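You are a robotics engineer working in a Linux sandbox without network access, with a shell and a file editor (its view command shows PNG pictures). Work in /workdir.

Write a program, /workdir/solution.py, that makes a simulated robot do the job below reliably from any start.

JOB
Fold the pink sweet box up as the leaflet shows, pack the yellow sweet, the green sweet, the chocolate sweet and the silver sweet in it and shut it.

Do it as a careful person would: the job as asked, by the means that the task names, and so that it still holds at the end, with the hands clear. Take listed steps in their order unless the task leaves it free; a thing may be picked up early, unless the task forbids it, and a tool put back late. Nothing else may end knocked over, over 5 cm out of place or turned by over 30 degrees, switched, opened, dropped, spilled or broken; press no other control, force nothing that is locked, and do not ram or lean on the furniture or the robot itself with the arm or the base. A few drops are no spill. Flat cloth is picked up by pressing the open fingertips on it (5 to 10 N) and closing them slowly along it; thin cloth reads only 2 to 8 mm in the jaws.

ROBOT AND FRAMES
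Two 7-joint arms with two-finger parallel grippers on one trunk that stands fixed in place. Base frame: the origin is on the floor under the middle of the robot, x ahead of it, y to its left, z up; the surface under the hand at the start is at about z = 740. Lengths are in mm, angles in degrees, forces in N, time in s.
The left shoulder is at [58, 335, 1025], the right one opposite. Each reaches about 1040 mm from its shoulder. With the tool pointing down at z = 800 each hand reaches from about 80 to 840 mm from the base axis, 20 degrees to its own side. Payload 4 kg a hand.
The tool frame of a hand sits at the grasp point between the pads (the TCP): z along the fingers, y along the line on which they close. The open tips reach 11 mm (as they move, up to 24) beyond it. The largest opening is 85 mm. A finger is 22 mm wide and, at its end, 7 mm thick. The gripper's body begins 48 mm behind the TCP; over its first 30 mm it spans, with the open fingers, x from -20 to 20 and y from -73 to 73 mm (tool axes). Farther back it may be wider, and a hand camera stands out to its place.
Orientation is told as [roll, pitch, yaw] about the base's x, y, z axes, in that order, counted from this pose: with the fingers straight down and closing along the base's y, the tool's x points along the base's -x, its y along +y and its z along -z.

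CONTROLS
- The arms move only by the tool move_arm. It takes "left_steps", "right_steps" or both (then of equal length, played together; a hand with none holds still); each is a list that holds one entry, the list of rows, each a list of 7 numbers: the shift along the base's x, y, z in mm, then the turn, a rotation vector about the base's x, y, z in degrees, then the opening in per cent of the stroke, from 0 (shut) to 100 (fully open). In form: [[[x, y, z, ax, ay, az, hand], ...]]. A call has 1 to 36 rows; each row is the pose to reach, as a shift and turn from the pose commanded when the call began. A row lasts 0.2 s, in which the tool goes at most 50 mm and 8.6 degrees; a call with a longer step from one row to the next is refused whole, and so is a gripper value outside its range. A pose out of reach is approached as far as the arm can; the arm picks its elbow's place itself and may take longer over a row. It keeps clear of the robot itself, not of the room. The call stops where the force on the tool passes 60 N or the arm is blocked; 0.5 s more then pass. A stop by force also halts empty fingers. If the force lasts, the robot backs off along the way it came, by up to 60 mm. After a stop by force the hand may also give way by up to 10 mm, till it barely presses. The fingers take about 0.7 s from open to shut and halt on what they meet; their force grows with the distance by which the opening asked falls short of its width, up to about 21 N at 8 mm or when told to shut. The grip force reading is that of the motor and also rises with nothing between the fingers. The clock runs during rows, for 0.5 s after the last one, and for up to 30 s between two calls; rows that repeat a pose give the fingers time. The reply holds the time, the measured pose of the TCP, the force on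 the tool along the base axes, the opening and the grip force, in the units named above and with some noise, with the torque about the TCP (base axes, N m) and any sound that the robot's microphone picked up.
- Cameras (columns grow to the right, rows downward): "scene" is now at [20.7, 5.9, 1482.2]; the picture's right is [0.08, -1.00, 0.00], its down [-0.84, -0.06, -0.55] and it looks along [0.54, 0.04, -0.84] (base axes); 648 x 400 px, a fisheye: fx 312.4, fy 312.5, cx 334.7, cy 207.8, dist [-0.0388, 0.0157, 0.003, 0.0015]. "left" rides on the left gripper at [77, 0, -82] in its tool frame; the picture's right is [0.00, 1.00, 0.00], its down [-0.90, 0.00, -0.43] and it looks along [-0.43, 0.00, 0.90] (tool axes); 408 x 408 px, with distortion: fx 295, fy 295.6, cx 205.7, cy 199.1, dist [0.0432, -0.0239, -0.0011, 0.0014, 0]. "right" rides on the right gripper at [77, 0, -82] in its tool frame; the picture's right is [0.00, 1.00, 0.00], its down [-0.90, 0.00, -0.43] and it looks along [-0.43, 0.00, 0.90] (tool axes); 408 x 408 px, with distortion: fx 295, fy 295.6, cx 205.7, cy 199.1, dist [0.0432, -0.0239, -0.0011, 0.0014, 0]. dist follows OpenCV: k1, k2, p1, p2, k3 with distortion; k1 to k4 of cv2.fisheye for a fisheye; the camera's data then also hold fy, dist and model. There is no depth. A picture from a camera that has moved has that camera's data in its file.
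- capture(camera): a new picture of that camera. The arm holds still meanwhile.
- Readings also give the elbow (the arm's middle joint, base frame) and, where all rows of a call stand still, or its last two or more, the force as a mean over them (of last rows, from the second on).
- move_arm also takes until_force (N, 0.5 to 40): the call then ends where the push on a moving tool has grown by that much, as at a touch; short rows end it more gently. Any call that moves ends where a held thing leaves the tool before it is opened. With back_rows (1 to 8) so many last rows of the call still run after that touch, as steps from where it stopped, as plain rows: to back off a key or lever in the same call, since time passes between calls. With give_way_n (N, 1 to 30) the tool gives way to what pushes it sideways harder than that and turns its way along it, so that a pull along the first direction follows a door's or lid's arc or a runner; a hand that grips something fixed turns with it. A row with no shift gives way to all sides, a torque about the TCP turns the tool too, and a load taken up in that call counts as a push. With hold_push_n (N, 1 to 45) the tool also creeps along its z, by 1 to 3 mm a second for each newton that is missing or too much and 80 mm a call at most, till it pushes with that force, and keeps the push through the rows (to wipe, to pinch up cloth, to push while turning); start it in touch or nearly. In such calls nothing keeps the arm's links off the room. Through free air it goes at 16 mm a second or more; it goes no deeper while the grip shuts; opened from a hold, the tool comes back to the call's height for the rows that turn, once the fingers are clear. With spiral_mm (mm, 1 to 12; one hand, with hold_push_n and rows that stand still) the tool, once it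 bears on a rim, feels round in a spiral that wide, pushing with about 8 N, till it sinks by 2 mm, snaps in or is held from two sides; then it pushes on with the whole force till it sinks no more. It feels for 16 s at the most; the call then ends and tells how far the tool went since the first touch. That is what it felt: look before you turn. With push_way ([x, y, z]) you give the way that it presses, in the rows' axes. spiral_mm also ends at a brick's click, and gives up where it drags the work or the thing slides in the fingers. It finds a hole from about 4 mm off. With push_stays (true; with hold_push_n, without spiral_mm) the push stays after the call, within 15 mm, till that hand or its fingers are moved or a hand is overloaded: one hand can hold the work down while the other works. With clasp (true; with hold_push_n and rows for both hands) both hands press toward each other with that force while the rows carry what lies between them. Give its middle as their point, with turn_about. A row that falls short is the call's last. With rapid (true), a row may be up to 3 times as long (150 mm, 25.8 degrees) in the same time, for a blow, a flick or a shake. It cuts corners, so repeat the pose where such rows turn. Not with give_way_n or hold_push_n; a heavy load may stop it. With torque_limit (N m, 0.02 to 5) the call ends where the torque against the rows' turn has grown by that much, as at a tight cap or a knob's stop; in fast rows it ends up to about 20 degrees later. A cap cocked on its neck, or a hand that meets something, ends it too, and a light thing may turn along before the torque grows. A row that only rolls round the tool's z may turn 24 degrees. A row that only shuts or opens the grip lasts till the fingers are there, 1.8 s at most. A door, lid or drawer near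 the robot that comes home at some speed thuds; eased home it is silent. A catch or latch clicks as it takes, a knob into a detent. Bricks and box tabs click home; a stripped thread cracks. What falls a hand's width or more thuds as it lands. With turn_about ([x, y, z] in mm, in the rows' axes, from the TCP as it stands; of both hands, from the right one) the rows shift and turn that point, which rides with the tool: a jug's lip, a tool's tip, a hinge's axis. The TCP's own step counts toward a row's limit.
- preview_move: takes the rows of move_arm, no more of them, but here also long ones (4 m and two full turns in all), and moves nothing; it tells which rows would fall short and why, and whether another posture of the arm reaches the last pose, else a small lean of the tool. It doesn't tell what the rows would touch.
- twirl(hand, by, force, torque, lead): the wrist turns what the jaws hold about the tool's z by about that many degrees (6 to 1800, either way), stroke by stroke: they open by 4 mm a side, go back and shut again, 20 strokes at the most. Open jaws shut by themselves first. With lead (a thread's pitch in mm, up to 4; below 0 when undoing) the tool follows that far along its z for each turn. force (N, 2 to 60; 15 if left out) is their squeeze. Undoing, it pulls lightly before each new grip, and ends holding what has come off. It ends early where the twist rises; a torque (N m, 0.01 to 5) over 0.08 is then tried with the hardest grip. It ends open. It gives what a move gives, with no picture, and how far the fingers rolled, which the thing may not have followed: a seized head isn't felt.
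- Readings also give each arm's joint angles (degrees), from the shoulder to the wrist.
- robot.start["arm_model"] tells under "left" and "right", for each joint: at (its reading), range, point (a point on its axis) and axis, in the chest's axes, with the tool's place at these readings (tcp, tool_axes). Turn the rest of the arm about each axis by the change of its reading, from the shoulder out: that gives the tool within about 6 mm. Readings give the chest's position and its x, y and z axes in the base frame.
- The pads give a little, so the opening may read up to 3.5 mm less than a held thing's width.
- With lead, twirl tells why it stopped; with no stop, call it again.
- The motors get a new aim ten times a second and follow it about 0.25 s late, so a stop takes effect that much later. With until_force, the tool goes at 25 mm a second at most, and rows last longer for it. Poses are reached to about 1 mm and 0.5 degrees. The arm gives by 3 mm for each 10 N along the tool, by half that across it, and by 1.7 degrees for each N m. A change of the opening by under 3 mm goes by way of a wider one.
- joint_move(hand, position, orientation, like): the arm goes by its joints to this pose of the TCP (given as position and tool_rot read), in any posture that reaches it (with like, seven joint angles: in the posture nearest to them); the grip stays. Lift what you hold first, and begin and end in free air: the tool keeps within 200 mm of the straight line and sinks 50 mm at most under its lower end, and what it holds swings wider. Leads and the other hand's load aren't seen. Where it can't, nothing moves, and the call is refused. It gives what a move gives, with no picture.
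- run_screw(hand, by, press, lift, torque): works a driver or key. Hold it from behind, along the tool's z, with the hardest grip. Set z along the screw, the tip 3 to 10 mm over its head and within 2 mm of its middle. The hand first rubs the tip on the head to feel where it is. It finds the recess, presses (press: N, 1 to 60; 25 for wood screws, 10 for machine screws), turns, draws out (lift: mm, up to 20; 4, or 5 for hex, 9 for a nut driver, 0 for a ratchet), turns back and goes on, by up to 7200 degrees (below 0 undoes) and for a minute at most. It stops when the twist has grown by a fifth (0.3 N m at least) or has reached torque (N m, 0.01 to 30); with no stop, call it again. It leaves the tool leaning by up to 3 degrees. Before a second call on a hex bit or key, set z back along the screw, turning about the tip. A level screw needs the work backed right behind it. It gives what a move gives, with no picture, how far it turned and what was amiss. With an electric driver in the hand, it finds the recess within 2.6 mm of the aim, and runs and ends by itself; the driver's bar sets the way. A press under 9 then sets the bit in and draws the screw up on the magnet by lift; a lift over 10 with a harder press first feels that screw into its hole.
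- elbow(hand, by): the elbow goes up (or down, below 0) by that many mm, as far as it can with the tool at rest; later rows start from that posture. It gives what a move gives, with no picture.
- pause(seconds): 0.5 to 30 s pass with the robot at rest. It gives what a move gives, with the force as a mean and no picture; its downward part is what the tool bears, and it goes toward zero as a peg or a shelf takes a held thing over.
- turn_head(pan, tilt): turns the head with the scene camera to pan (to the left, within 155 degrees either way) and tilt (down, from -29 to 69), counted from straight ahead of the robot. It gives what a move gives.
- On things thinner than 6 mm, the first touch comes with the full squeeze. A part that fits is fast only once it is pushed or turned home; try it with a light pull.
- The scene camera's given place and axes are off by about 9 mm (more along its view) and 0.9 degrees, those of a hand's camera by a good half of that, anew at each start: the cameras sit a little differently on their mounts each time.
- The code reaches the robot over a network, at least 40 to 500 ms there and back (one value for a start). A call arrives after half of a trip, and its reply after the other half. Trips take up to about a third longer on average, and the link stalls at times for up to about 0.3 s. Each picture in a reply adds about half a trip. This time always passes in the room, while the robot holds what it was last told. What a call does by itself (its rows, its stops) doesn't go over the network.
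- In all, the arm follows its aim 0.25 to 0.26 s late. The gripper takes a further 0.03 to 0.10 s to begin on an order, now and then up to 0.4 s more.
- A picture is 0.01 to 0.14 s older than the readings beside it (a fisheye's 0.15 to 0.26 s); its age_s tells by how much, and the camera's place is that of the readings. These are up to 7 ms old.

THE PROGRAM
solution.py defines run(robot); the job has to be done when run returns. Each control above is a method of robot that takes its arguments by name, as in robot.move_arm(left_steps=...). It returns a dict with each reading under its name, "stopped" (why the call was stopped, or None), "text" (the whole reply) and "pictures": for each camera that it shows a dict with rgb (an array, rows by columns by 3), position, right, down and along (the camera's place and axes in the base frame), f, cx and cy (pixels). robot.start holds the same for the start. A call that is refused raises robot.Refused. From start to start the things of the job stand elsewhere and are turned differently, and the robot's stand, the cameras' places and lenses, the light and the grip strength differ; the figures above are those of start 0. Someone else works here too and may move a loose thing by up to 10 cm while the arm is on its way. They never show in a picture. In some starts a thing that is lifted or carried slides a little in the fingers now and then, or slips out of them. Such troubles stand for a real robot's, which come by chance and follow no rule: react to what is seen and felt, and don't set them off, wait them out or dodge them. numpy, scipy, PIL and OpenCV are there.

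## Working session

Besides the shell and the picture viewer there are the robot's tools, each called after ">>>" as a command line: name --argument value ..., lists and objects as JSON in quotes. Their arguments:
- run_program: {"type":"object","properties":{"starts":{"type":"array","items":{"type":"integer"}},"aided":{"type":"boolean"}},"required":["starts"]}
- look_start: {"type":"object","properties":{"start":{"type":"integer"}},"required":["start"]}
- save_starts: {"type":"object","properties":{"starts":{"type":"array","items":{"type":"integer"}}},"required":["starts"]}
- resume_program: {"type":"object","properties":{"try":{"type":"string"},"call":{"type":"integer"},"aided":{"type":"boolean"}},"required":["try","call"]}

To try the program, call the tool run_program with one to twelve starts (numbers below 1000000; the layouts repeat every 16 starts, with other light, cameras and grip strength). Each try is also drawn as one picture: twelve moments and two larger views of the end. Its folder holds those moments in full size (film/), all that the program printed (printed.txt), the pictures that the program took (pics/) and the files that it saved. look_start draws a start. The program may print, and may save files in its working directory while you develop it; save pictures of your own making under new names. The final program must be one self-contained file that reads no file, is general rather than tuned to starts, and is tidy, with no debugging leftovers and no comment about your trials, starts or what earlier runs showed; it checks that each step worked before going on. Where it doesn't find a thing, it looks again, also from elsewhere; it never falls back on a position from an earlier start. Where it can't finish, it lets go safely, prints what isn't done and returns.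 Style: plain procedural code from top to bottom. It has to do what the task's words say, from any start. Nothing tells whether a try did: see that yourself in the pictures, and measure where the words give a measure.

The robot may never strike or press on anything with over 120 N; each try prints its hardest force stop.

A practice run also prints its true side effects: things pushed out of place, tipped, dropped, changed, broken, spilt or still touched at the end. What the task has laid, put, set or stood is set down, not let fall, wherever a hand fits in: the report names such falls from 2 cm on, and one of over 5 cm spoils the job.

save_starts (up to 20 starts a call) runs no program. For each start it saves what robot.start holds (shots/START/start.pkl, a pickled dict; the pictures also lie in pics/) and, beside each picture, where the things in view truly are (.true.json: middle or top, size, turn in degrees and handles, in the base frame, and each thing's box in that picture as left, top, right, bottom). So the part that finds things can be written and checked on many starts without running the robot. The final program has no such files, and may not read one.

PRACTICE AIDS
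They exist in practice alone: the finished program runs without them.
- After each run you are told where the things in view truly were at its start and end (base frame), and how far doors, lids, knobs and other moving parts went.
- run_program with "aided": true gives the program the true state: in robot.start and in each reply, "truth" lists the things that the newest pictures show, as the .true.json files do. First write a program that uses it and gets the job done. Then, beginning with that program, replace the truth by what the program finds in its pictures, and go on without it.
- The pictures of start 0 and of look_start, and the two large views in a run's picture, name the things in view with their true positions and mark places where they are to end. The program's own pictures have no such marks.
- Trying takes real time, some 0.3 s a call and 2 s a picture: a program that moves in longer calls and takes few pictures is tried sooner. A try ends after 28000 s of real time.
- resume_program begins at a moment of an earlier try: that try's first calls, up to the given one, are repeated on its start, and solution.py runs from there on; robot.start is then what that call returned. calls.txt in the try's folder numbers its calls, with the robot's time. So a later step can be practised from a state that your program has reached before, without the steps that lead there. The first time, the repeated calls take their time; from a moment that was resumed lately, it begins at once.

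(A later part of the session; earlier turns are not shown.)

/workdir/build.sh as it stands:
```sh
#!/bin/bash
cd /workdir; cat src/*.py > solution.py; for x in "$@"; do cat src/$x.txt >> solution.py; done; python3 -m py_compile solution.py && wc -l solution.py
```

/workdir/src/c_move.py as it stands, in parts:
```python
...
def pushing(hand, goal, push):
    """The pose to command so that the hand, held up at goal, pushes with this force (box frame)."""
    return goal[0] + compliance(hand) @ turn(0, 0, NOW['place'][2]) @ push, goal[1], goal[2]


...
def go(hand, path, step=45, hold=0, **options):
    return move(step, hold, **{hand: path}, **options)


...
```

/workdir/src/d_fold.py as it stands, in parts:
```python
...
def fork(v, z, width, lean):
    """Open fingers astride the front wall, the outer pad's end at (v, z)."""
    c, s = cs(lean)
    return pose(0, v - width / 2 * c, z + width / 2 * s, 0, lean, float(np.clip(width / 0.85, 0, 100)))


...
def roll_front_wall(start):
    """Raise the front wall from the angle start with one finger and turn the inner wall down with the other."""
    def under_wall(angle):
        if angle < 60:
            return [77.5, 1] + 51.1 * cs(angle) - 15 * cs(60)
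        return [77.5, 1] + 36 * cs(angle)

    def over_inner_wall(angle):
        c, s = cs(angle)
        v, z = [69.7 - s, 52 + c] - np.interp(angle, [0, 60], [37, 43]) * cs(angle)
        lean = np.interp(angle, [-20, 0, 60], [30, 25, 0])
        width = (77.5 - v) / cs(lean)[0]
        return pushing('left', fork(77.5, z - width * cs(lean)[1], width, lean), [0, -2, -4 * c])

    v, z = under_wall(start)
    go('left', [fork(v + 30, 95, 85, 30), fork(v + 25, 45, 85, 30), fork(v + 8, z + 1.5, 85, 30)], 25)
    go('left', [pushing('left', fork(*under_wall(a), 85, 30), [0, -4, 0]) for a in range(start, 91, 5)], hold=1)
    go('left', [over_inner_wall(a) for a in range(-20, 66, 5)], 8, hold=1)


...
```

```bash
cd /workdir && cat src/e_pack.py src/f_shut.py src/z_run.py
```

```text
# ---------------------------------------------------------------- packing

def hover(spot, height, bearing, opening):
    """Bring the left hand over a spot, in a posture that keeps its elbow in, away from the room's wall."""
    go('left', (*AIM['left'][:2], opening))
    go_by_joints('left', world_pose([*spot[:2], TABLE + height], bearing, opening),
                 [30, 20, 18, 110, -5, 55, float(-8 - bearing)])


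def look_down(spot, height=150, bearing=90):
    hover(spot, height, bearing, 100)
    return look('left')


def find_sweet(name, hint):
    """A close picture of a sweet and its place, turn and shape: near the hint, else after a wider look."""
    for lookout in (((480, 250), 330, 90), ((480, -120), 330, 90), ((480, 220), 330, -80), None):
        if hint is not None:
            view = look_down(hint)
            score, *found = match_sweet(view, name, hint, 130)
            if score > 0.5:
                return view, *found
        if lookout:
            score, hint, *_ = match_sweet(look_down(*lookout), name, (500, 100), 400)
            hint = hint if score > 0.4 else None
    raise Failed('the %s sweet was not found' % name)


def pick_sweet(name, spot, bearing, width, spare):
    """Grip a sweet low down and lift it; False if it isn't in the fingers afterwards."""
    def over(height):
        return world_pose([*spot, TABLE + height], bearing, (width + spare) / 0.85)

    hover(spot, 130, bearing, (width + spare) / 0.85)
    go('left', over(70))
    if go('left', over(30), 5, hold=1, until_force=5):
        return False
    if max(abs(to_box([*spot, TABLE])[:2])) > 130:
        score, seen, *_ = match_sweet(look('left'), name, spot, 60)
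        if score < 0.35 or np.linalg.norm(seen - spot) > 8:
            return False
        spot = (spot + seen) / 2
    if go('left', [over(27), over(9)], 5, until_force=5):
        if tip('left')[2] > 15:
            return False
        go('left', shifted('left', dz=4), 5)
    go('left', (*AIM['left'][:2], (width - 7) / 0.85), hold=3)
    NOW['carrying'] = True
    return carry(shifted('left', dz=64))


def carry(path):
    """Move the left hand with its sweet; False if the sweet is not or no longer in the fingers."""
    try:
        go('left', path, 30)
    except Failed:
        if 'left the tool' not in READ['text']:
            raise
        NOW['carrying'] = False
    if READ['left_gripper_width'] < AIM['left'][2] * 0.85 + 1.5:
        NOW['carrying'] = False
    return NOW['carrying']


def lower():
    """Lower the sweet till it rests on something; False if it slipped out before."""
    go('left', shifted('left', dz=-tip('left')[2]), 5, until_force=3)
    return 'left the tool' not in READ['text']


def release():
    NOW['carrying'] = False
    go('left', (*AIM['left'][:2], min(100, READ['left_gripper_width'] / 0.85 + 15)), hold=2)
    go('left', shifted('left', dz=100), 25)


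def place_sweet(name):
    """Set the held sweet down in its slot; False if it slipped out on the way."""
    def over_slot():
        return carry(pose(*SLOTS[name], 72, 90, 0, AIM['left'][2]))

    for _ in range(3):
        if not over_slot():
            return False
        locate('left')
        if not (over_slot() and lower()):
            NOW['carrying'] = False
            return False
        if tip('left')[2] < 35:
            release()
            return True
    raise Failed('something is in the way of the %s sweet' % name)


def in_box(view, name):
    score, spot, *_ = match_sweet(view, name, NOW['place'], 130)
    u, v, _ = to_box([*spot, TABLE])
    return score > 0.4 and abs(u) < 72 and abs(v + 2) < 54


def pack_sweet(name):
    """Bring a sweet to its slot; one that slips out on the way is picked up again wherever it lies."""
    hint, failed = None, []
    for attempt in range(8):
        view, spot, yaw, shape = find_sweet(name, hint)
        grip = best_grip(view, name, spot, yaw, shape, failed)
        if not pick_sweet(name, spot, *grip):
            failed.append(grip[0])
        elif place_sweet(name) and in_box(look_down(NOW['place']), name):
            PACKED.append(name)
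            return
        hint = to_world(tip('left')) if attempt % 3 < 2 else None
        go('left', shifted('left', dz=max(5, 120 - tip('left')[2])), 25)


def pack_sweets():
    for name in SWEETS:
        pack_sweet(name)
    view = look_down(NOW['place'])
    missing = [name for name in SWEETS if not in_box(view, name)]
    if missing:
        raise Failed('the %s sweet could not be packed' % ' and the '.join(missing))


# ---------------------------------------------------------------- shutting the lid

def lid_point(back, lid, along):
    return [-76.5, 1] + 51.1 * way_back(back) + along * way_back(back + lid)


def on_lid(back, lid, gap=0):
    """Shut right fingers with their nearer edge on the outside of the lid."""
    along, lean, u = (np.interp(back + lid, [30, end], span)
                      for end, span in ((90, [120, 105]), (153, [-50, -25]), (90, [0, -40])))
    normal, across = way_back(back + lid - 90), cs(-lean)
    edge = HALF_FINGER * np.clip(6 * normal @ across, -1, 1) * across
    return pose(u, *(lid_point(back, lid, along) + normal * (1 + gap) + edge), -90, lean)


def on_flap(lid, flap, gap=0):
    """Open left fingers with the outer pad's end on the flap, the back wall being upright."""
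    point = lid_point(90, lid, 143.8) + 18 * way_back(90 + lid + flap) + (1 + gap) * way_back(lid + flap)
    return fork(*point, 40, 20)


def measure_lid():
    """Find the box and the angles at which its back wall and its lid stand."""
    move(left=pose(0, 130, 200, 90, 0, 100), right=pose(0, -320, 230, -90, -20, 100))
    views = [look(camera) for camera in ('scene', *HANDS)]

    def folds(pair):
        return {**FOLDS, 'back': pair[0], 'lid': pair[1], 'flap': 56 if sum(pair) < 160 else 268 - sum(pair)}

    pairs = [(back, lid) for back in range(18, 67, 6) for lid in range(-4, 65, 8)]
    pairs += [(88, lid) for lid in range(74, 95, 4)]
    for _ in range(2):
        NOW['place'] = fit_box(views, NOW['place'], (30, 12, 6))[0]
        FOLDS.update(folds(min(pairs, key=lambda pair: mismatch(views, NOW['place'], folds(pair)))))
    return FOLDS['back'], FOLDS['lid'], mismatch(views, NOW['place'], FOLDS)


def push_lid_over(back, lid):
    """The right hand brings the back wall upright and the lid over; the left takes it by the flap."""
    hold_box('left', (0, 73, 49), 42, 15, (0, -360, 200, -90, -30))
    position, rot, _ = on_lid(back, lid, 18)
    go('right', [(position - 90 * rot[:, 2], rot, 0), (position, rot, 0), on_lid(back, lid)], 25)
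    go('right', [on_lid(b, lid) for b in np.arange(back, 90, 5)]
       + [on_lid(90, a) for a in (*np.arange(lid, 63, 4), 63)], hold=1)
    lift_off('left', 130)
    go('left', [fork(165, 150, 40, 20), on_flap(62, 52, 35), on_flap(62, 53, 8)], 25)
    go('left', on_flap(62, 54), 4, hold=1)


def tuck_flap():
    """With the right hand behind the back wall, bend the flap and guide it in behind the front wall."""
    go('right', [on_lid(90, 63, 25), pose(0, -115, 130, -90, -10), pose(0, -115, 30, -90, -10),
                 pose(0, -100, 30, -90)], 25)
    go('right', pose(0, -90, 30, -90), 5, hold=1)
    flaps = np.arange(58, 99, 4)
    move(left=[pushing('left', on_flap(np.interp(a, [54, 102], [62, 69]), a), [0, *way_back(66 + a) * (50 - a) / 9])
               for a in flaps],
         right=[pushing('right', AIM['right'], [0, (a - 54) / 10, 0]) for a in flaps], hold=1)
    for _ in range(4):
        pad = tip('left')[1:] + READ['left_gripper_width'] / 2 * cs(-20)
        back = tip('right')[1] + HALF_FINGER
        if abs(pad[0] - back - 140) < 0.7:
            break
        go('left', shifted('left', dv=0.9 * (140 + back - pad[0])), hold=2)
    go('left', shifted('left', dv=0.8, dz=72 - pad[1]), 3, hold=1)
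    go('left', shifted('left', dv=1.5, dz=-10), 3, hold=1)
    NOW['place'] = np.r_[to_world([0, back + 77.5, 0])[:2], NOW['place'][2]]


def press_lid():
    """The outer finger passes in front of the box while the inner one presses the lid home."""
    go('left', [fork(78, 59, 40, 20), fork(83, 54, 40, 20)], 3, hold=1)
    go('left', fork(84, 36, 40, 20), 3, hold=2)
    go('right', [shifted('right', dv=-20), shifted('right', dv=-60, dz=130)], 20)
    go('left', shifted('left', dv=3, dz=20), 2)
    go('left', shifted('left', dv=60, dz=100))


def shut_lid():
    for _ in range(4):
        back, lid, wrong = measure_lid()
        if back > 80 and lid > 84 and wrong < 0.15:
            return
        push_lid_over(back, lid)
        tuck_flap()
        press_lid()
    raise Failed('the lid did not stay shut')


# ---------------------------------------------------------------- the job

def let_go():
    """Set down what is carried, free what is pinched and draw both hands back."""
    for hand in HANDS:
        try:
            resync(hand)
            if hand == 'left' and NOW.get('carrying'):
                lower()
                release()
            if READ[hand + '_gripper_width'] > AIM[hand][2] * 0.85 + 1:
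                go(hand, (*AIM[hand][:2], min(100, READ[hand + '_gripper_width'] / 0.85 + 15)), hold=2)
            position, rot, opening = AIM[hand]
            if position[2] < TABLE + 200:
                go(hand, (position - 120 * rot[:, 2], rot, opening), 15)
        except (Failed, NOW['robot'].Refused) as trouble:
            print('The %s hand could not be drawn back: %s.' % (hand, trouble))


def run(robot):
    for state in (NOW, READ, AIM, MOUNT, WOOD, FOLDS, UNSURE, PACKED):
        state.clear()
    NOW['robot'] = robot
    READ.update(robot.start)
    for hand in HANDS:
        AIM[hand] = (*measured(hand), 100)
    stages = [('finding the box', [get_ready, survey, slide_blank]),
              ('folding it up', [fold_sides, fold_front, fold_back_ears, crease_lid, raise_back_wall]),
              ('packing the sweets', [pack_sweets]),
              ('shutting the lid', [shut_lid])]
    while stages:
        try:
            for step in stages[0][1]:
                step()
        except (Failed, robot.Refused) as trouble:
            let_go()
            print('Stopped, as %s. Not done: %s.' % (trouble, ', '.join(name for name, _ in stages)))
            return
        del stages[0]
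    print('The box is folded, packed and shut.')
```

```bash
cd /workdir; cat src/debug.txt; cat src/x4.txt; cat tmp/s.sh tmp/v.sh tmp/l.sh
```

```text
# ======== development logging
import time as _time
np.set_printoptions(suppress=True,precision=1,linewidth=200)
_T={}; _L=open('log.txt','w'); _SEEN=[]
def log(*a):
    print('%4.0f'%READ.get('time_s',0),*a,file=_L,flush=True)
def _take(r):
    if 'truth' in r:
        t=r['truth']; t=t['things'] if isinstance(t,dict) else t
        _SEEN[:]=[x['name'] for x in t]
        for x in t: _T[x['name']]=x
def _angles():
    return ' '.join(f"{''.join(w[0] for w in n[15:].split())}={t['now']:.0f}" for n,t in sorted(_T.items()) if 'now' in t and n in _SEEN and abs(t['now'])>1.5)
def _err():
    b=_T.get('pink sweet box')
    return b and 'place' in NOW and NOW['place']-[*b['centre'][:2],wrap(b['yaw']+180)]
class _Robot:
    def __init__(s,r): s.r=r; s.start=r.start; s.Refused=r.Refused; s.n=0; s.j7={'left':0,'right':0}; _take(r.start)
    def __getattr__(s,name):
        def call(**k):
            r=getattr(s.r,name)(**k); s.n+=1; _take(r)
            if name!='capture':
                extra=[l for l in r['text'].split('\n') if l and not l.startswith(('time_s','left_','right_','chest','head','left joints','right joints')) and 'as much as was asked' not in l and 'so far' not in l]
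                if extra and not ('until_force' in k and len(extra)==1 and 'left the' not in extra[0] and 'blocked' not in extra[0]): log('   ! call',s.n,name,extra)
                for h in HANDS: s.j7[h]=max(s.j7[h],abs(r[h+'_joint angles'][6]))
                s.j7['el']=max(s.j7.get('el',0),r['left_elbow'][1])
            return r
        return call
def _wrap(name,after):
    f=globals()[name]
    def g(*a,**k):
        r=f(*a,**k); after(r,*a,**k); return r
    globals()[name]=g
def _hand(h): return f"{h[0]} tip {tip(h)} F {force(h)}"
def _stage(n):
    def f(r,*a,**k):
        R=NOW['robot']; log('==',n,'call',R.n,'j7',R.j7,_angles()); R.j7={'left':0,'right':0}
    _wrap(n,f)
_wrap('survey',lambda r:log('survey',NOW['place'],'err',_err(),'home',NOW['home'],{c:list(np.round(m,1).tolist()) for c,m in MOUNT.items()}))
_wrap('locate',lambda r,*c:log(' locate',NOW['robot'].n,c,'moved %.1f'%r[1],'err',_err(),'mis',[round(float(mismatch([v],NOW['place'],FOLDS)),2) for v in r[0]]))
_wrap('meet_edge',lambda r,h,hinge,way,L,*a:log('  edge',hinge,'off %.1f'%((tip(h)[:2]-hinge)@way-HALF_FINGER-L),_hand(h)))
_wrap('press_down',lambda r,h,*a:log('  press',r,_hand(h)))
def _sw(n): t=_T.get(n+' sweet'); return t and (np.array(t['centre']),t['yaw'],t.get('tilt'))
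_wrap('match_sweet',lambda r,v,n,m,rad:n==_CUR[-1] and log('  match',NOW['robot'].n,v['camera'],n,rad,'%.2f'%r[0],'yaw',r[2],'EDGE'*(r[3] is ON_EDGE),'err',_sw(n) and r[1]-_sw(n)[0][:2]))
_CUR=['']
_ps=pack_sweet
def pack_sweet(n): _CUR.append(n); return _ps(n)
_wrap('pick_sweet',lambda r,n,*a:log('  picked',n,r,a[1:],'w',READ['left_gripper_width'],'f',READ['left_gripper_force'],_hand('left'),_sw(n)))
_wrap('pack_sweet',lambda r,n:log('  packed',n,to_box(_sw(n)[0]),_sw(n)[1:]))
_M=[]
_wrap('measure_fold',lambda r,v,n,a:_M.append([round(float(mismatch(v,NOW['place'],{**FOLDS,n:x})),3) for x in a][:8]))
_wrap('inspect',lambda r,h,n,a:log('  inspect',n,'%.0f'%r,_M[-1],'err',_err(),_angles()))
_wrap('measure_lid',lambda r:log('  lid',r,_angles(),_err()))
for _n in ('slide_blank','fold_sides','fold_front','fold_back_ears','crease_lid','raise_back_wall','pack_sweets','shut_lid'): _stage(_n)
_lg=let_go
def let_go():
    import traceback; log('FAILED',traceback.format_exc()[-700:]); _lg()
_run=run
def run(robot):
    try: _run(_Robot(robot))
    except Failed as e: log('FAILED',e); print('FAILED',e)
    finally:
        if 'robot' in NOW: look('scene'); log('END',_angles(),_err())
_V=[]
def _after_move(r,*a,**k):
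    if _V: log('     .',NOW['robot'].n,' | '.join(_hand(h)+' w%.1f'%READ[h+'_gripper_width'] for h in HANDS if h in k),_angles(),'STOP' if r else '')
_wrap('move',_after_move)
def _verbose(name):
    f=globals()[name]
    def g(*a,**k):
        _V.append(1)
        try: return f(*a,**k)
        finally: _V.pop()
    globals()[name]=g
def _stop_after(name):
    def f(*a,**k): raise Failed('stop after '+name)
    _wrap(name,f)
def _restore(robot,mount,folds):
    NOW['robot']=robot; READ.update(robot.start)
    b=_T['pink sweet box']; NOW['place']=np.array([*b['centre'][:2],wrap(b['yaw']+180)])
    for h in HANDS: AIM[h]=(*measured(h),READ[h+'_gripper_width']/.85)
    MOUNT.update({c:np.array(m) for c,m in mount.items()}); FOLDS.update(folds); UNSURE.update(('back','lid','flap','near wing','far wing','near back ear','far back ear'))
_TUB={'front':90,'top':87,'inner':93,'back':24,'flap':51,**{e+' '+n:a for e in ENDS for n,a in (('side',90),('front ear',90),('back ear',81),('wing',93))}}
_verbose('pinch_front_wall'); _verbose('roll_front_wall')
#!/bin/bash
# s.sh RUN starts...: only the unusual lines of each log
r=$1; shift
for s in "$@"; do echo "--- $s"; python3 - /workdir/runs/${r}_start$s/log.txt <<'P'
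import sys,re
L=open(sys.argv[1]).read().split('\n'); seen={}; mx=0; el=0
for i,l in enumerate(L):
    l=re.sub(r' +',' ',l).replace('np.float64','').replace('array','')
    show=False
    m=re.search(r'inspect ([a-z ]+?) (-?\d+) ',l)
    if m:
        seen[m[1]]=seen.get(m[1],0)+1
        good={'far side':[89],'near side':[89],'top':[79],'front':[22,90],'far wing':[93],'near wing':[93],'flap':[51],'back':[20,24,28,32]}.get(m[1],[81])
        show=int(m[2]) not in good
    if '! call' in l and 'click' not in l and 'left the tool' not in l: show=True
    if 'picked' in l and ('False' in l or seen.get(l.split()[2])): show=True
    if 'picked' in l: seen[l.split()[2]]=1
    if 'press False' in l or 'FAILED' in l or ' lid (' in l or 'END' in l or 'survey' in l: show=True
    m=re.search(r'moved ([\d.]+)',l)
    if m and float(m[1])>8: show=True
    m=re.search(r"'el': ([\d.]+)",l)
    if m and 'slide' not in l: el=max(el,float(m[1]))
    if show: print(l[:170] if 'survey' not in l else l[:l.index('{')])
print('elbow',el)
P
done
#!/bin/bash
# v.sh RUN_start pattern n : verbose lines, shortened
grep -A${3:-60} -m1 "$2" /workdir/runs/$1/log.txt | grep -v -E 'FAILED|File|^ {4}[a-z]|^Failed|raise |\^|^$' | sed -E 's/ (l|r)(be)=-?[0-9]+//g; s/ (rfe|rs)=[0-9]+//g; s/\[0\.[0-9]+, [^]]*\]//; s/ +/ /g; s/\[ /[/g; s/; the commanded pose is now the measured one//' | cut -c1-${4:-150}
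#!/bin/bash
# l.sh RUN_START pattern [n]: log from the first line that matches, without the wall angles
awk -v p="$2" '$0~p{f=1} f' /workdir/runs/$1/log.txt | head -${3:-200} | sed -E 's/ (iw=(8[7-9]|9[0-3])|wt=(8[6-9]|90)|[lr]be=8[0-9])//g; s/array//; s/np.float64//g; s/ (l|r)(fe|s)=(8[7-9]|90)//g; s/ fw=(89|90)//; s/ +/ /g; s/\[ /[/g' | cut -c1-${4:-230}
```

```bash
cd /workdir && grep -n "roll_front_wall\|pinch_front_wall" runs/079_start8/log.txt | head -20; wc -l runs/079_start8/log.txt
```

```text
97 runs/079_start8/log.txt
```

```bash
cd /workdir && for s in 8 12 0 9 14; do echo "--- $s"; tmp/v.sh 079_start$s "inspect top" 44 170 | awk '/== fold_front/{print; exit} {print}'; done
```

```text
--- 8
 178 inspect top 79 err [0.1 1. 0.4] iw=3 lfe=76 ls=83 wt=71
 186 edge (0, 76.5) off -1.9 l tip [0.1 138.4 0.1] F [-0.4 8.8 0.9]
 191 inspect front 22 err [0.2 0.8 0.3] fw=24 iw=3 lfe=76 ls=82 wt=71
 196 . 100 l tip [2.5 91.2 26.3] F [-0.5 0.9 0.2] w85.0 fw=24 iw=3 lfe=76 ls=82 wt=71 
 200 . 101 l tip [0.7 42.4 59.5] F [-0.8 3.3 0.7] w85.0 fw=85 iw=3 lfe=93 ls=82 wt=66 
 204 . 102 l tip [0.9 57.2 21.4] F [0.6 -6.1 10.9] w41.4 fw=90 iw=120 lfe=99 ls=92 wt=10 
 209 inspect front 50 err [-2.5 1.9 0.9] fw=45 iw=60 ls=85 wt=41
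 214 . 107 l tip [0. 83.2 42.1] F [0.2 -0.3 0.1] w85.1 fw=45 iw=60 ls=85 wt=41 
 217 . 108 l tip [0.5 41.5 59.4] F [-0.9 3.4 0.4] w85.1 fw=85 iw=60 ls=82 wt=41 
 222 . 109 l tip [0.2 65. 13. ] F [0.5 -1.2 1.5] w26.5 fw=88 iw=94 ls=87 wt=66 
 223 . 110 l tip [0. 64.9 10.8] F [1. -1.1 -0.6] w27.7 fw=88 iw=91 ls=88 wt=68 
 224 . 111 l tip [0.1 64.9 11.1] F [-0.4 -1.4 0.3] w27.7 fw=88 iw=91 ls=88 wt=68 
 225 . 112 l tip [0.5 71.9 10.7] F [-0.6 2.9 -0.2] w9.0 fw=90 iw=110 ls=88 wt=70 
 227 . 113 l tip [1.7 71.8 7. ] F [-0.1 -0. 3.3] w9.4 fw=90 iw=101 ls=89 wt=79 
 232 inspect front 90 err [-2.6 2. 1. ] fw=90 iw=99 ls=89 wt=80
 234 ! call 119 move_arm ['heard: click, click']
 241 == fold_front call 123 j7 {'left': 152.8, 'right': 61.0, 'el': 270.7} fw=90 iw=98 ls=89 wt=81
--- 12
 219 inspect top 79 err [0.3 0.7 -0.3] iw=4 lfe=79 ls=83 wt=72
 228 edge (0, 76.5) off -0.8 l tip [1.2 139.5 -0.2] F [-0.8 11.1 2.6]
 234 inspect front 22 err [0.4 -0.5 -0.3] fw=24 iw=4 lfe=79 ls=83 wt=72
 240 . 101 l tip [-1.1 88.8 27.5] F [-0.3 -1.6 0.2] w85.3 fw=24 iw=4 lfe=79 ls=83 wt=72 
 244 . 102 l tip [1.1 40.4 58. ] F [-2.2 5.1 -2. ] w85.3 fw=90 iw=4 lfe=100 ls=83 wt=64 
 250 . 103 l tip [1.3 57.6 23.1] F [-4.6 -0.1 11.7] w53.7 fw=83 iw=38 lfe=96 ls=92 wt=80 
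 255 inspect front 50 err [-2.3 1.3 0.3] fw=45 iw=15 ls=86 wt=73
 261 . 108 l tip [2. 76.9 43.8] F [-0.2 -0. -0.4] w84.5 fw=45 iw=15 ls=86 wt=72 
 264 . 109 l tip [1.4 38. 59.5] F [-0.6 4.8 -2.5] w85.3 fw=91 iw=15 ls=85 wt=66 
 270 . 110 l tip [2.3 62.3 18.6] F [-0.6 4.1 6.1] w29.4 fw=90 iw=50 ls=90 wt=98 
 272 . 111 l tip [2.2 62.2 16.1] F [0.1 4.2 5. ] w29.9 fw=90 iw=52 ls=90 wt=98 
 273 . 112 l tip [2.5 62.2 12. ] F [-0.3 5.1 6.1] w29.1 fw=90 iw=54 ls=90 wt=99 
 275 . 113 l tip [2. 65.2 10.7] F [3.4 -3. -0.5] w23.9 fw=89 iw=66 ls=90 wt=95 
 276 . 114 l tip [1.5 66.2 11. ] F [2.3 -5.2 -2.7] w23.0 fw=89 iw=69 ls=90 wt=92 
 278 . 115 l tip [1.1 67.7 13.3] F [2.2 -3. -3.1] w20.1 fw=89 iw=82 ls=90 wt=84 
 280 . 116 l tip [0.3 71.7 16.3] F [-0.5 -0. -3.1] w11.9 fw=90 iw=107 ls=90 wt=70 
 282 . 117 l tip [0.3 72.6 17.6] F [2.7 -1.3 -7.6] w9.8 bw=2 fw=90 iw=109 ls=90 wt=71 
 282 ! call 118 move_arm ['heard: click, click']
 284 . 118 l tip [2.5 73. 6.7] F [-0.4 5.4 2.4] w9.8 fw=90 iw=95 ls=90 wt=86 
 290 inspect front 90 err [-2.6 1. -0.1] fw=90 iw=93 ls=90 wt=86
 302 == fold_front call 128 j7 {'left': 158.6, 'right': 62.4, 'el': 344.0} fw=89 iw=92 ls=90 wt=88
--- 0
 187 inspect top 79 err [-0.2 -0. -0.1] iw=7 lfe=78 ls=82 wt=70
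 195 edge (0, 76.5) off -0.5 l tip [-1.2 139.8 0. ] F [-0.2 9.8 0.7]
 200 inspect front 22 err [-0.3 -0.5 -0.1] fw=23 iw=7 lfe=78 ls=82 wt=70
 206 . 100 l tip [-0.9 90.6 29.1] F [0.1 0.7 0.3] w85.4 fw=23 iw=7 lfe=78 ls=82 wt=70 
 210 . 101 l tip [-1.7 40.8 59.3] F [-0.4 5. -3.1] w85.4 fw=89 iw=7 lfe=98 ls=83 wt=62 
 214 . 102 l tip [-1.2 62.7 12.9] F [-1.6 2. 0.8] w32.4 fw=89 iw=58 lfe=90 ls=89 wt=92 
 216 . 103 l tip [-0.6 63.9 12.9] F [-3.1 3.4 2.3] w29.7 fw=89 iw=56 lfe=90 ls=90 wt=97 
 217 . 104 l tip [-0.3 63.5 12.1] F [-2.1 3. 4.4] w29.7 fw=89 iw=56 lfe=90 ls=90 wt=97 
 219 . 105 l tip [-0.2 66.5 10.8] F [-1. -2.9 -0.1] w24.2 fw=89 iw=66 lfe=90 ls=90 wt=95 
 220 . 106 l tip [-0.8 67.5 10.8] F [2.1 -5.9 -7.2] w23.4 fw=89 iw=69 lfe=90 ls=90 wt=92 
 221 . 107 l tip [-1.2 69.1 12.7] F [1.5 -6.7 -7.6] w20.7 fw=89 iw=79 lfe=90 ls=90 wt=85 
 223 . 108 l tip [-1.4 70.5 15.8] F [0.1 -5.4 -8.5] w17.5 bw=2 fw=89 iw=91 lfe=90 ls=90 wt=78 
 224 . 109 l tip [-2. 71.3 18. ] F [1.3 -7. -9.6] w15.8 bw=2 fw=89 iw=96 lfe=90 ls=90 wt=75 
 226 . 110 l tip [0.9 64.9 11.8] F [-0.8 3.3 1.7] w29.0 fw=89 iw=96 lfe=90 ls=90 wt=74 
 227 . 111 l tip [0.5 65. 9.6] F [0.3 2.3 2.1] w29.0 fw=89 iw=96 lfe=90 ls=90 wt=74 
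 228 . 112 l tip [0.7 73.4 8.9] F [1.1 7. 0.3] w11.8 fw=90 iw=108 lfe=90 ls=89 wt=70 
 229 . 113 l tip [0.4 74.3 8.7] F [0.6 3.8 -2.2] w9.2 fw=90 iw=108 lfe=90 ls=88 wt=72 
 229 ! call 114 move_arm ['heard: click, click']
 231 . 114 l tip [-0.4 74.4 8.1] F [-0.7 2. 4.2] w9.8 fw=90 iw=97 lfe=90 ls=89 wt=83 
 236 inspect front 90 err [-0.4 0.2 0.6] fw=90 iw=96 ls=89 wt=83
 245 == fold_front call 124 j7 {'left': 157.6, 'right': 64.8, 'el': 347.1} fw=90 iw=94 ls=89 wt=85
--- 9
 203 inspect top 79 err [-0.3 1.7 -0.4] lfe=77 ls=83 wt=72
 212 edge (0, 76.5) off -2.4 l tip [0.4 137.9 -0.1] F [0.3 9.5 1.9]
 219 inspect front 22 err [0.3 -0.4 -0.6] fw=24 lfe=77 ls=83 wt=72
 225 . 101 l tip [-0.3 91.7 27.6] F [-0.3 0.8 -1.1] w85.2 fw=24 lfe=77 ls=83 wt=72 
 229 . 102 l tip [-0.2 40.5 60. ] F [0.7 3. -1.4] w85.2 fw=89 lfe=98 ls=83 wt=65 
 234 . 103 l tip [-1.4 65.1 14.4] F [-0.1 3.5 2.3] w25.8 fw=90 iw=61 lfe=90 ls=90 wt=96 
 236 . 104 l tip [-1. 65.4 12.6] F [-0.2 1.9 2.2] w26.4 fw=89 iw=60 lfe=90 ls=90 wt=97 
 237 . 105 l tip [-0.8 65. 11.9] F [-1. 2.8 3.5] w26.8 fw=89 iw=60 lfe=90 ls=90 wt=97 
 238 . 106 l tip [-0.6 73.4 12.4] F [-2.6 5.8 4.2] w9.4 fw=90 iw=109 lfe=90 ls=90 wt=72 
 238 ! call 107 move_arm ['heard: click, click']
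 241 . 107 l tip [1.2 73.4 9. ] F [-0.4 1.8 5.6] w9.5 fw=90 iw=97 lfe=90 ls=89 wt=83 
 246 inspect front 90 err [-3.6 0.8 0.3] fw=90 iw=96 ls=89 wt=84
 256 == fold_front call 117 j7 {'left': 153.7, 'right': 38.8, 'el': 220.4} fw=89 iw=92 ls=89 wt=87
--- 14
 176 inspect top 79 err [-0. 1.8 0.1] iw=3 lfe=79 ls=83 wt=70
 184 edge (0, 76.5) off -2.2 l tip [0.1 138.1 0.1] F [-0.4 8.2 2.3]
 189 inspect front 22 err [0.1 1.2 0. ] fw=24 iw=3 ls=82 wt=71
 194 . 102 l tip [1. 90.8 26. ] F [0.3 -0.1 0.4] w85.0 fw=24 iw=3 ls=82 wt=71 
 198 . 103 l tip [0.5 41.8 60.1] F [0.4 4. 0.7] w85.0 fw=85 iw=3 ls=82 wt=66 
 198 ! call 104 move_arm ['stopped in row 21 (left hand): the held thing left the tool']
 203 . 104 l tip [-0.6 64.8 13.5] F [-1.5 0.3 0.2] w25.2 fw=88 iw=79 ls=90 wt=81 
 205 . 105 l tip [-0.9 63.5 11. ] F [1.4 0.2 1.7] w28.1 fw=88 iw=73 ls=90 wt=84 
 206 . 106 l tip [-1.2 63.5 10.6] F [1. 0.1 1. ] w28.1 fw=88 iw=73 ls=90 wt=85 
 208 . 107 l tip [-1.2 72. 10.4] F [-1.3 4. 2. ] w9.2 fw=90 iw=109 ls=89 wt=72 
 208 ! call 108 move_arm ['heard: click, click']
 210 . 108 l tip [-0.8 72. 5. ] F [-2.5 3.8 3.5] w9.5 fw=90 iw=96 ls=89 wt=84 
 215 inspect front 90 err [-2.8 2.1 0.7] fw=90 iw=94 ls=89 wt=85
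 223 == fold_front call 118 j7 {'left': 158.1, 'right': 61.2, 'el': 330.5} fw=89 iw=91 ls=89 wt=88
```

```bash
cd /workdir && python3 - <<'E'
import re
p='src/d_fold.py'; s=open(p).read()
s=s.replace("""        lean = np.interp(angle, [-20, 0, 60], [30, 25, 0])
""","""        lean = np.interp(angle, [-35, 0, 60], [40, 25, 0])
""")
s=s.replace("""    go('left', [over_inner_wall(a) for a in range(-20, 66, 5)], 8, hold=1)
""","""    above = [pushing('left', fork(77.5, 42, width, 40), [0, -3, 0]) for width in range(85, 50, -6)]
    go('left', above + [over_inner_wall(a) for a in range(-35, 66, 5)], 8, hold=1)
""")
open(p,'w').write(s)
E
cat src/x1.txt; echo; echo "_stop_after('fold_front')" > src/x1.txt; ./build.sh debug x4 x1
```

```text
for _n in ('tuck_flap','press_lid'): _verbose(_n)

1232 solution.py
```

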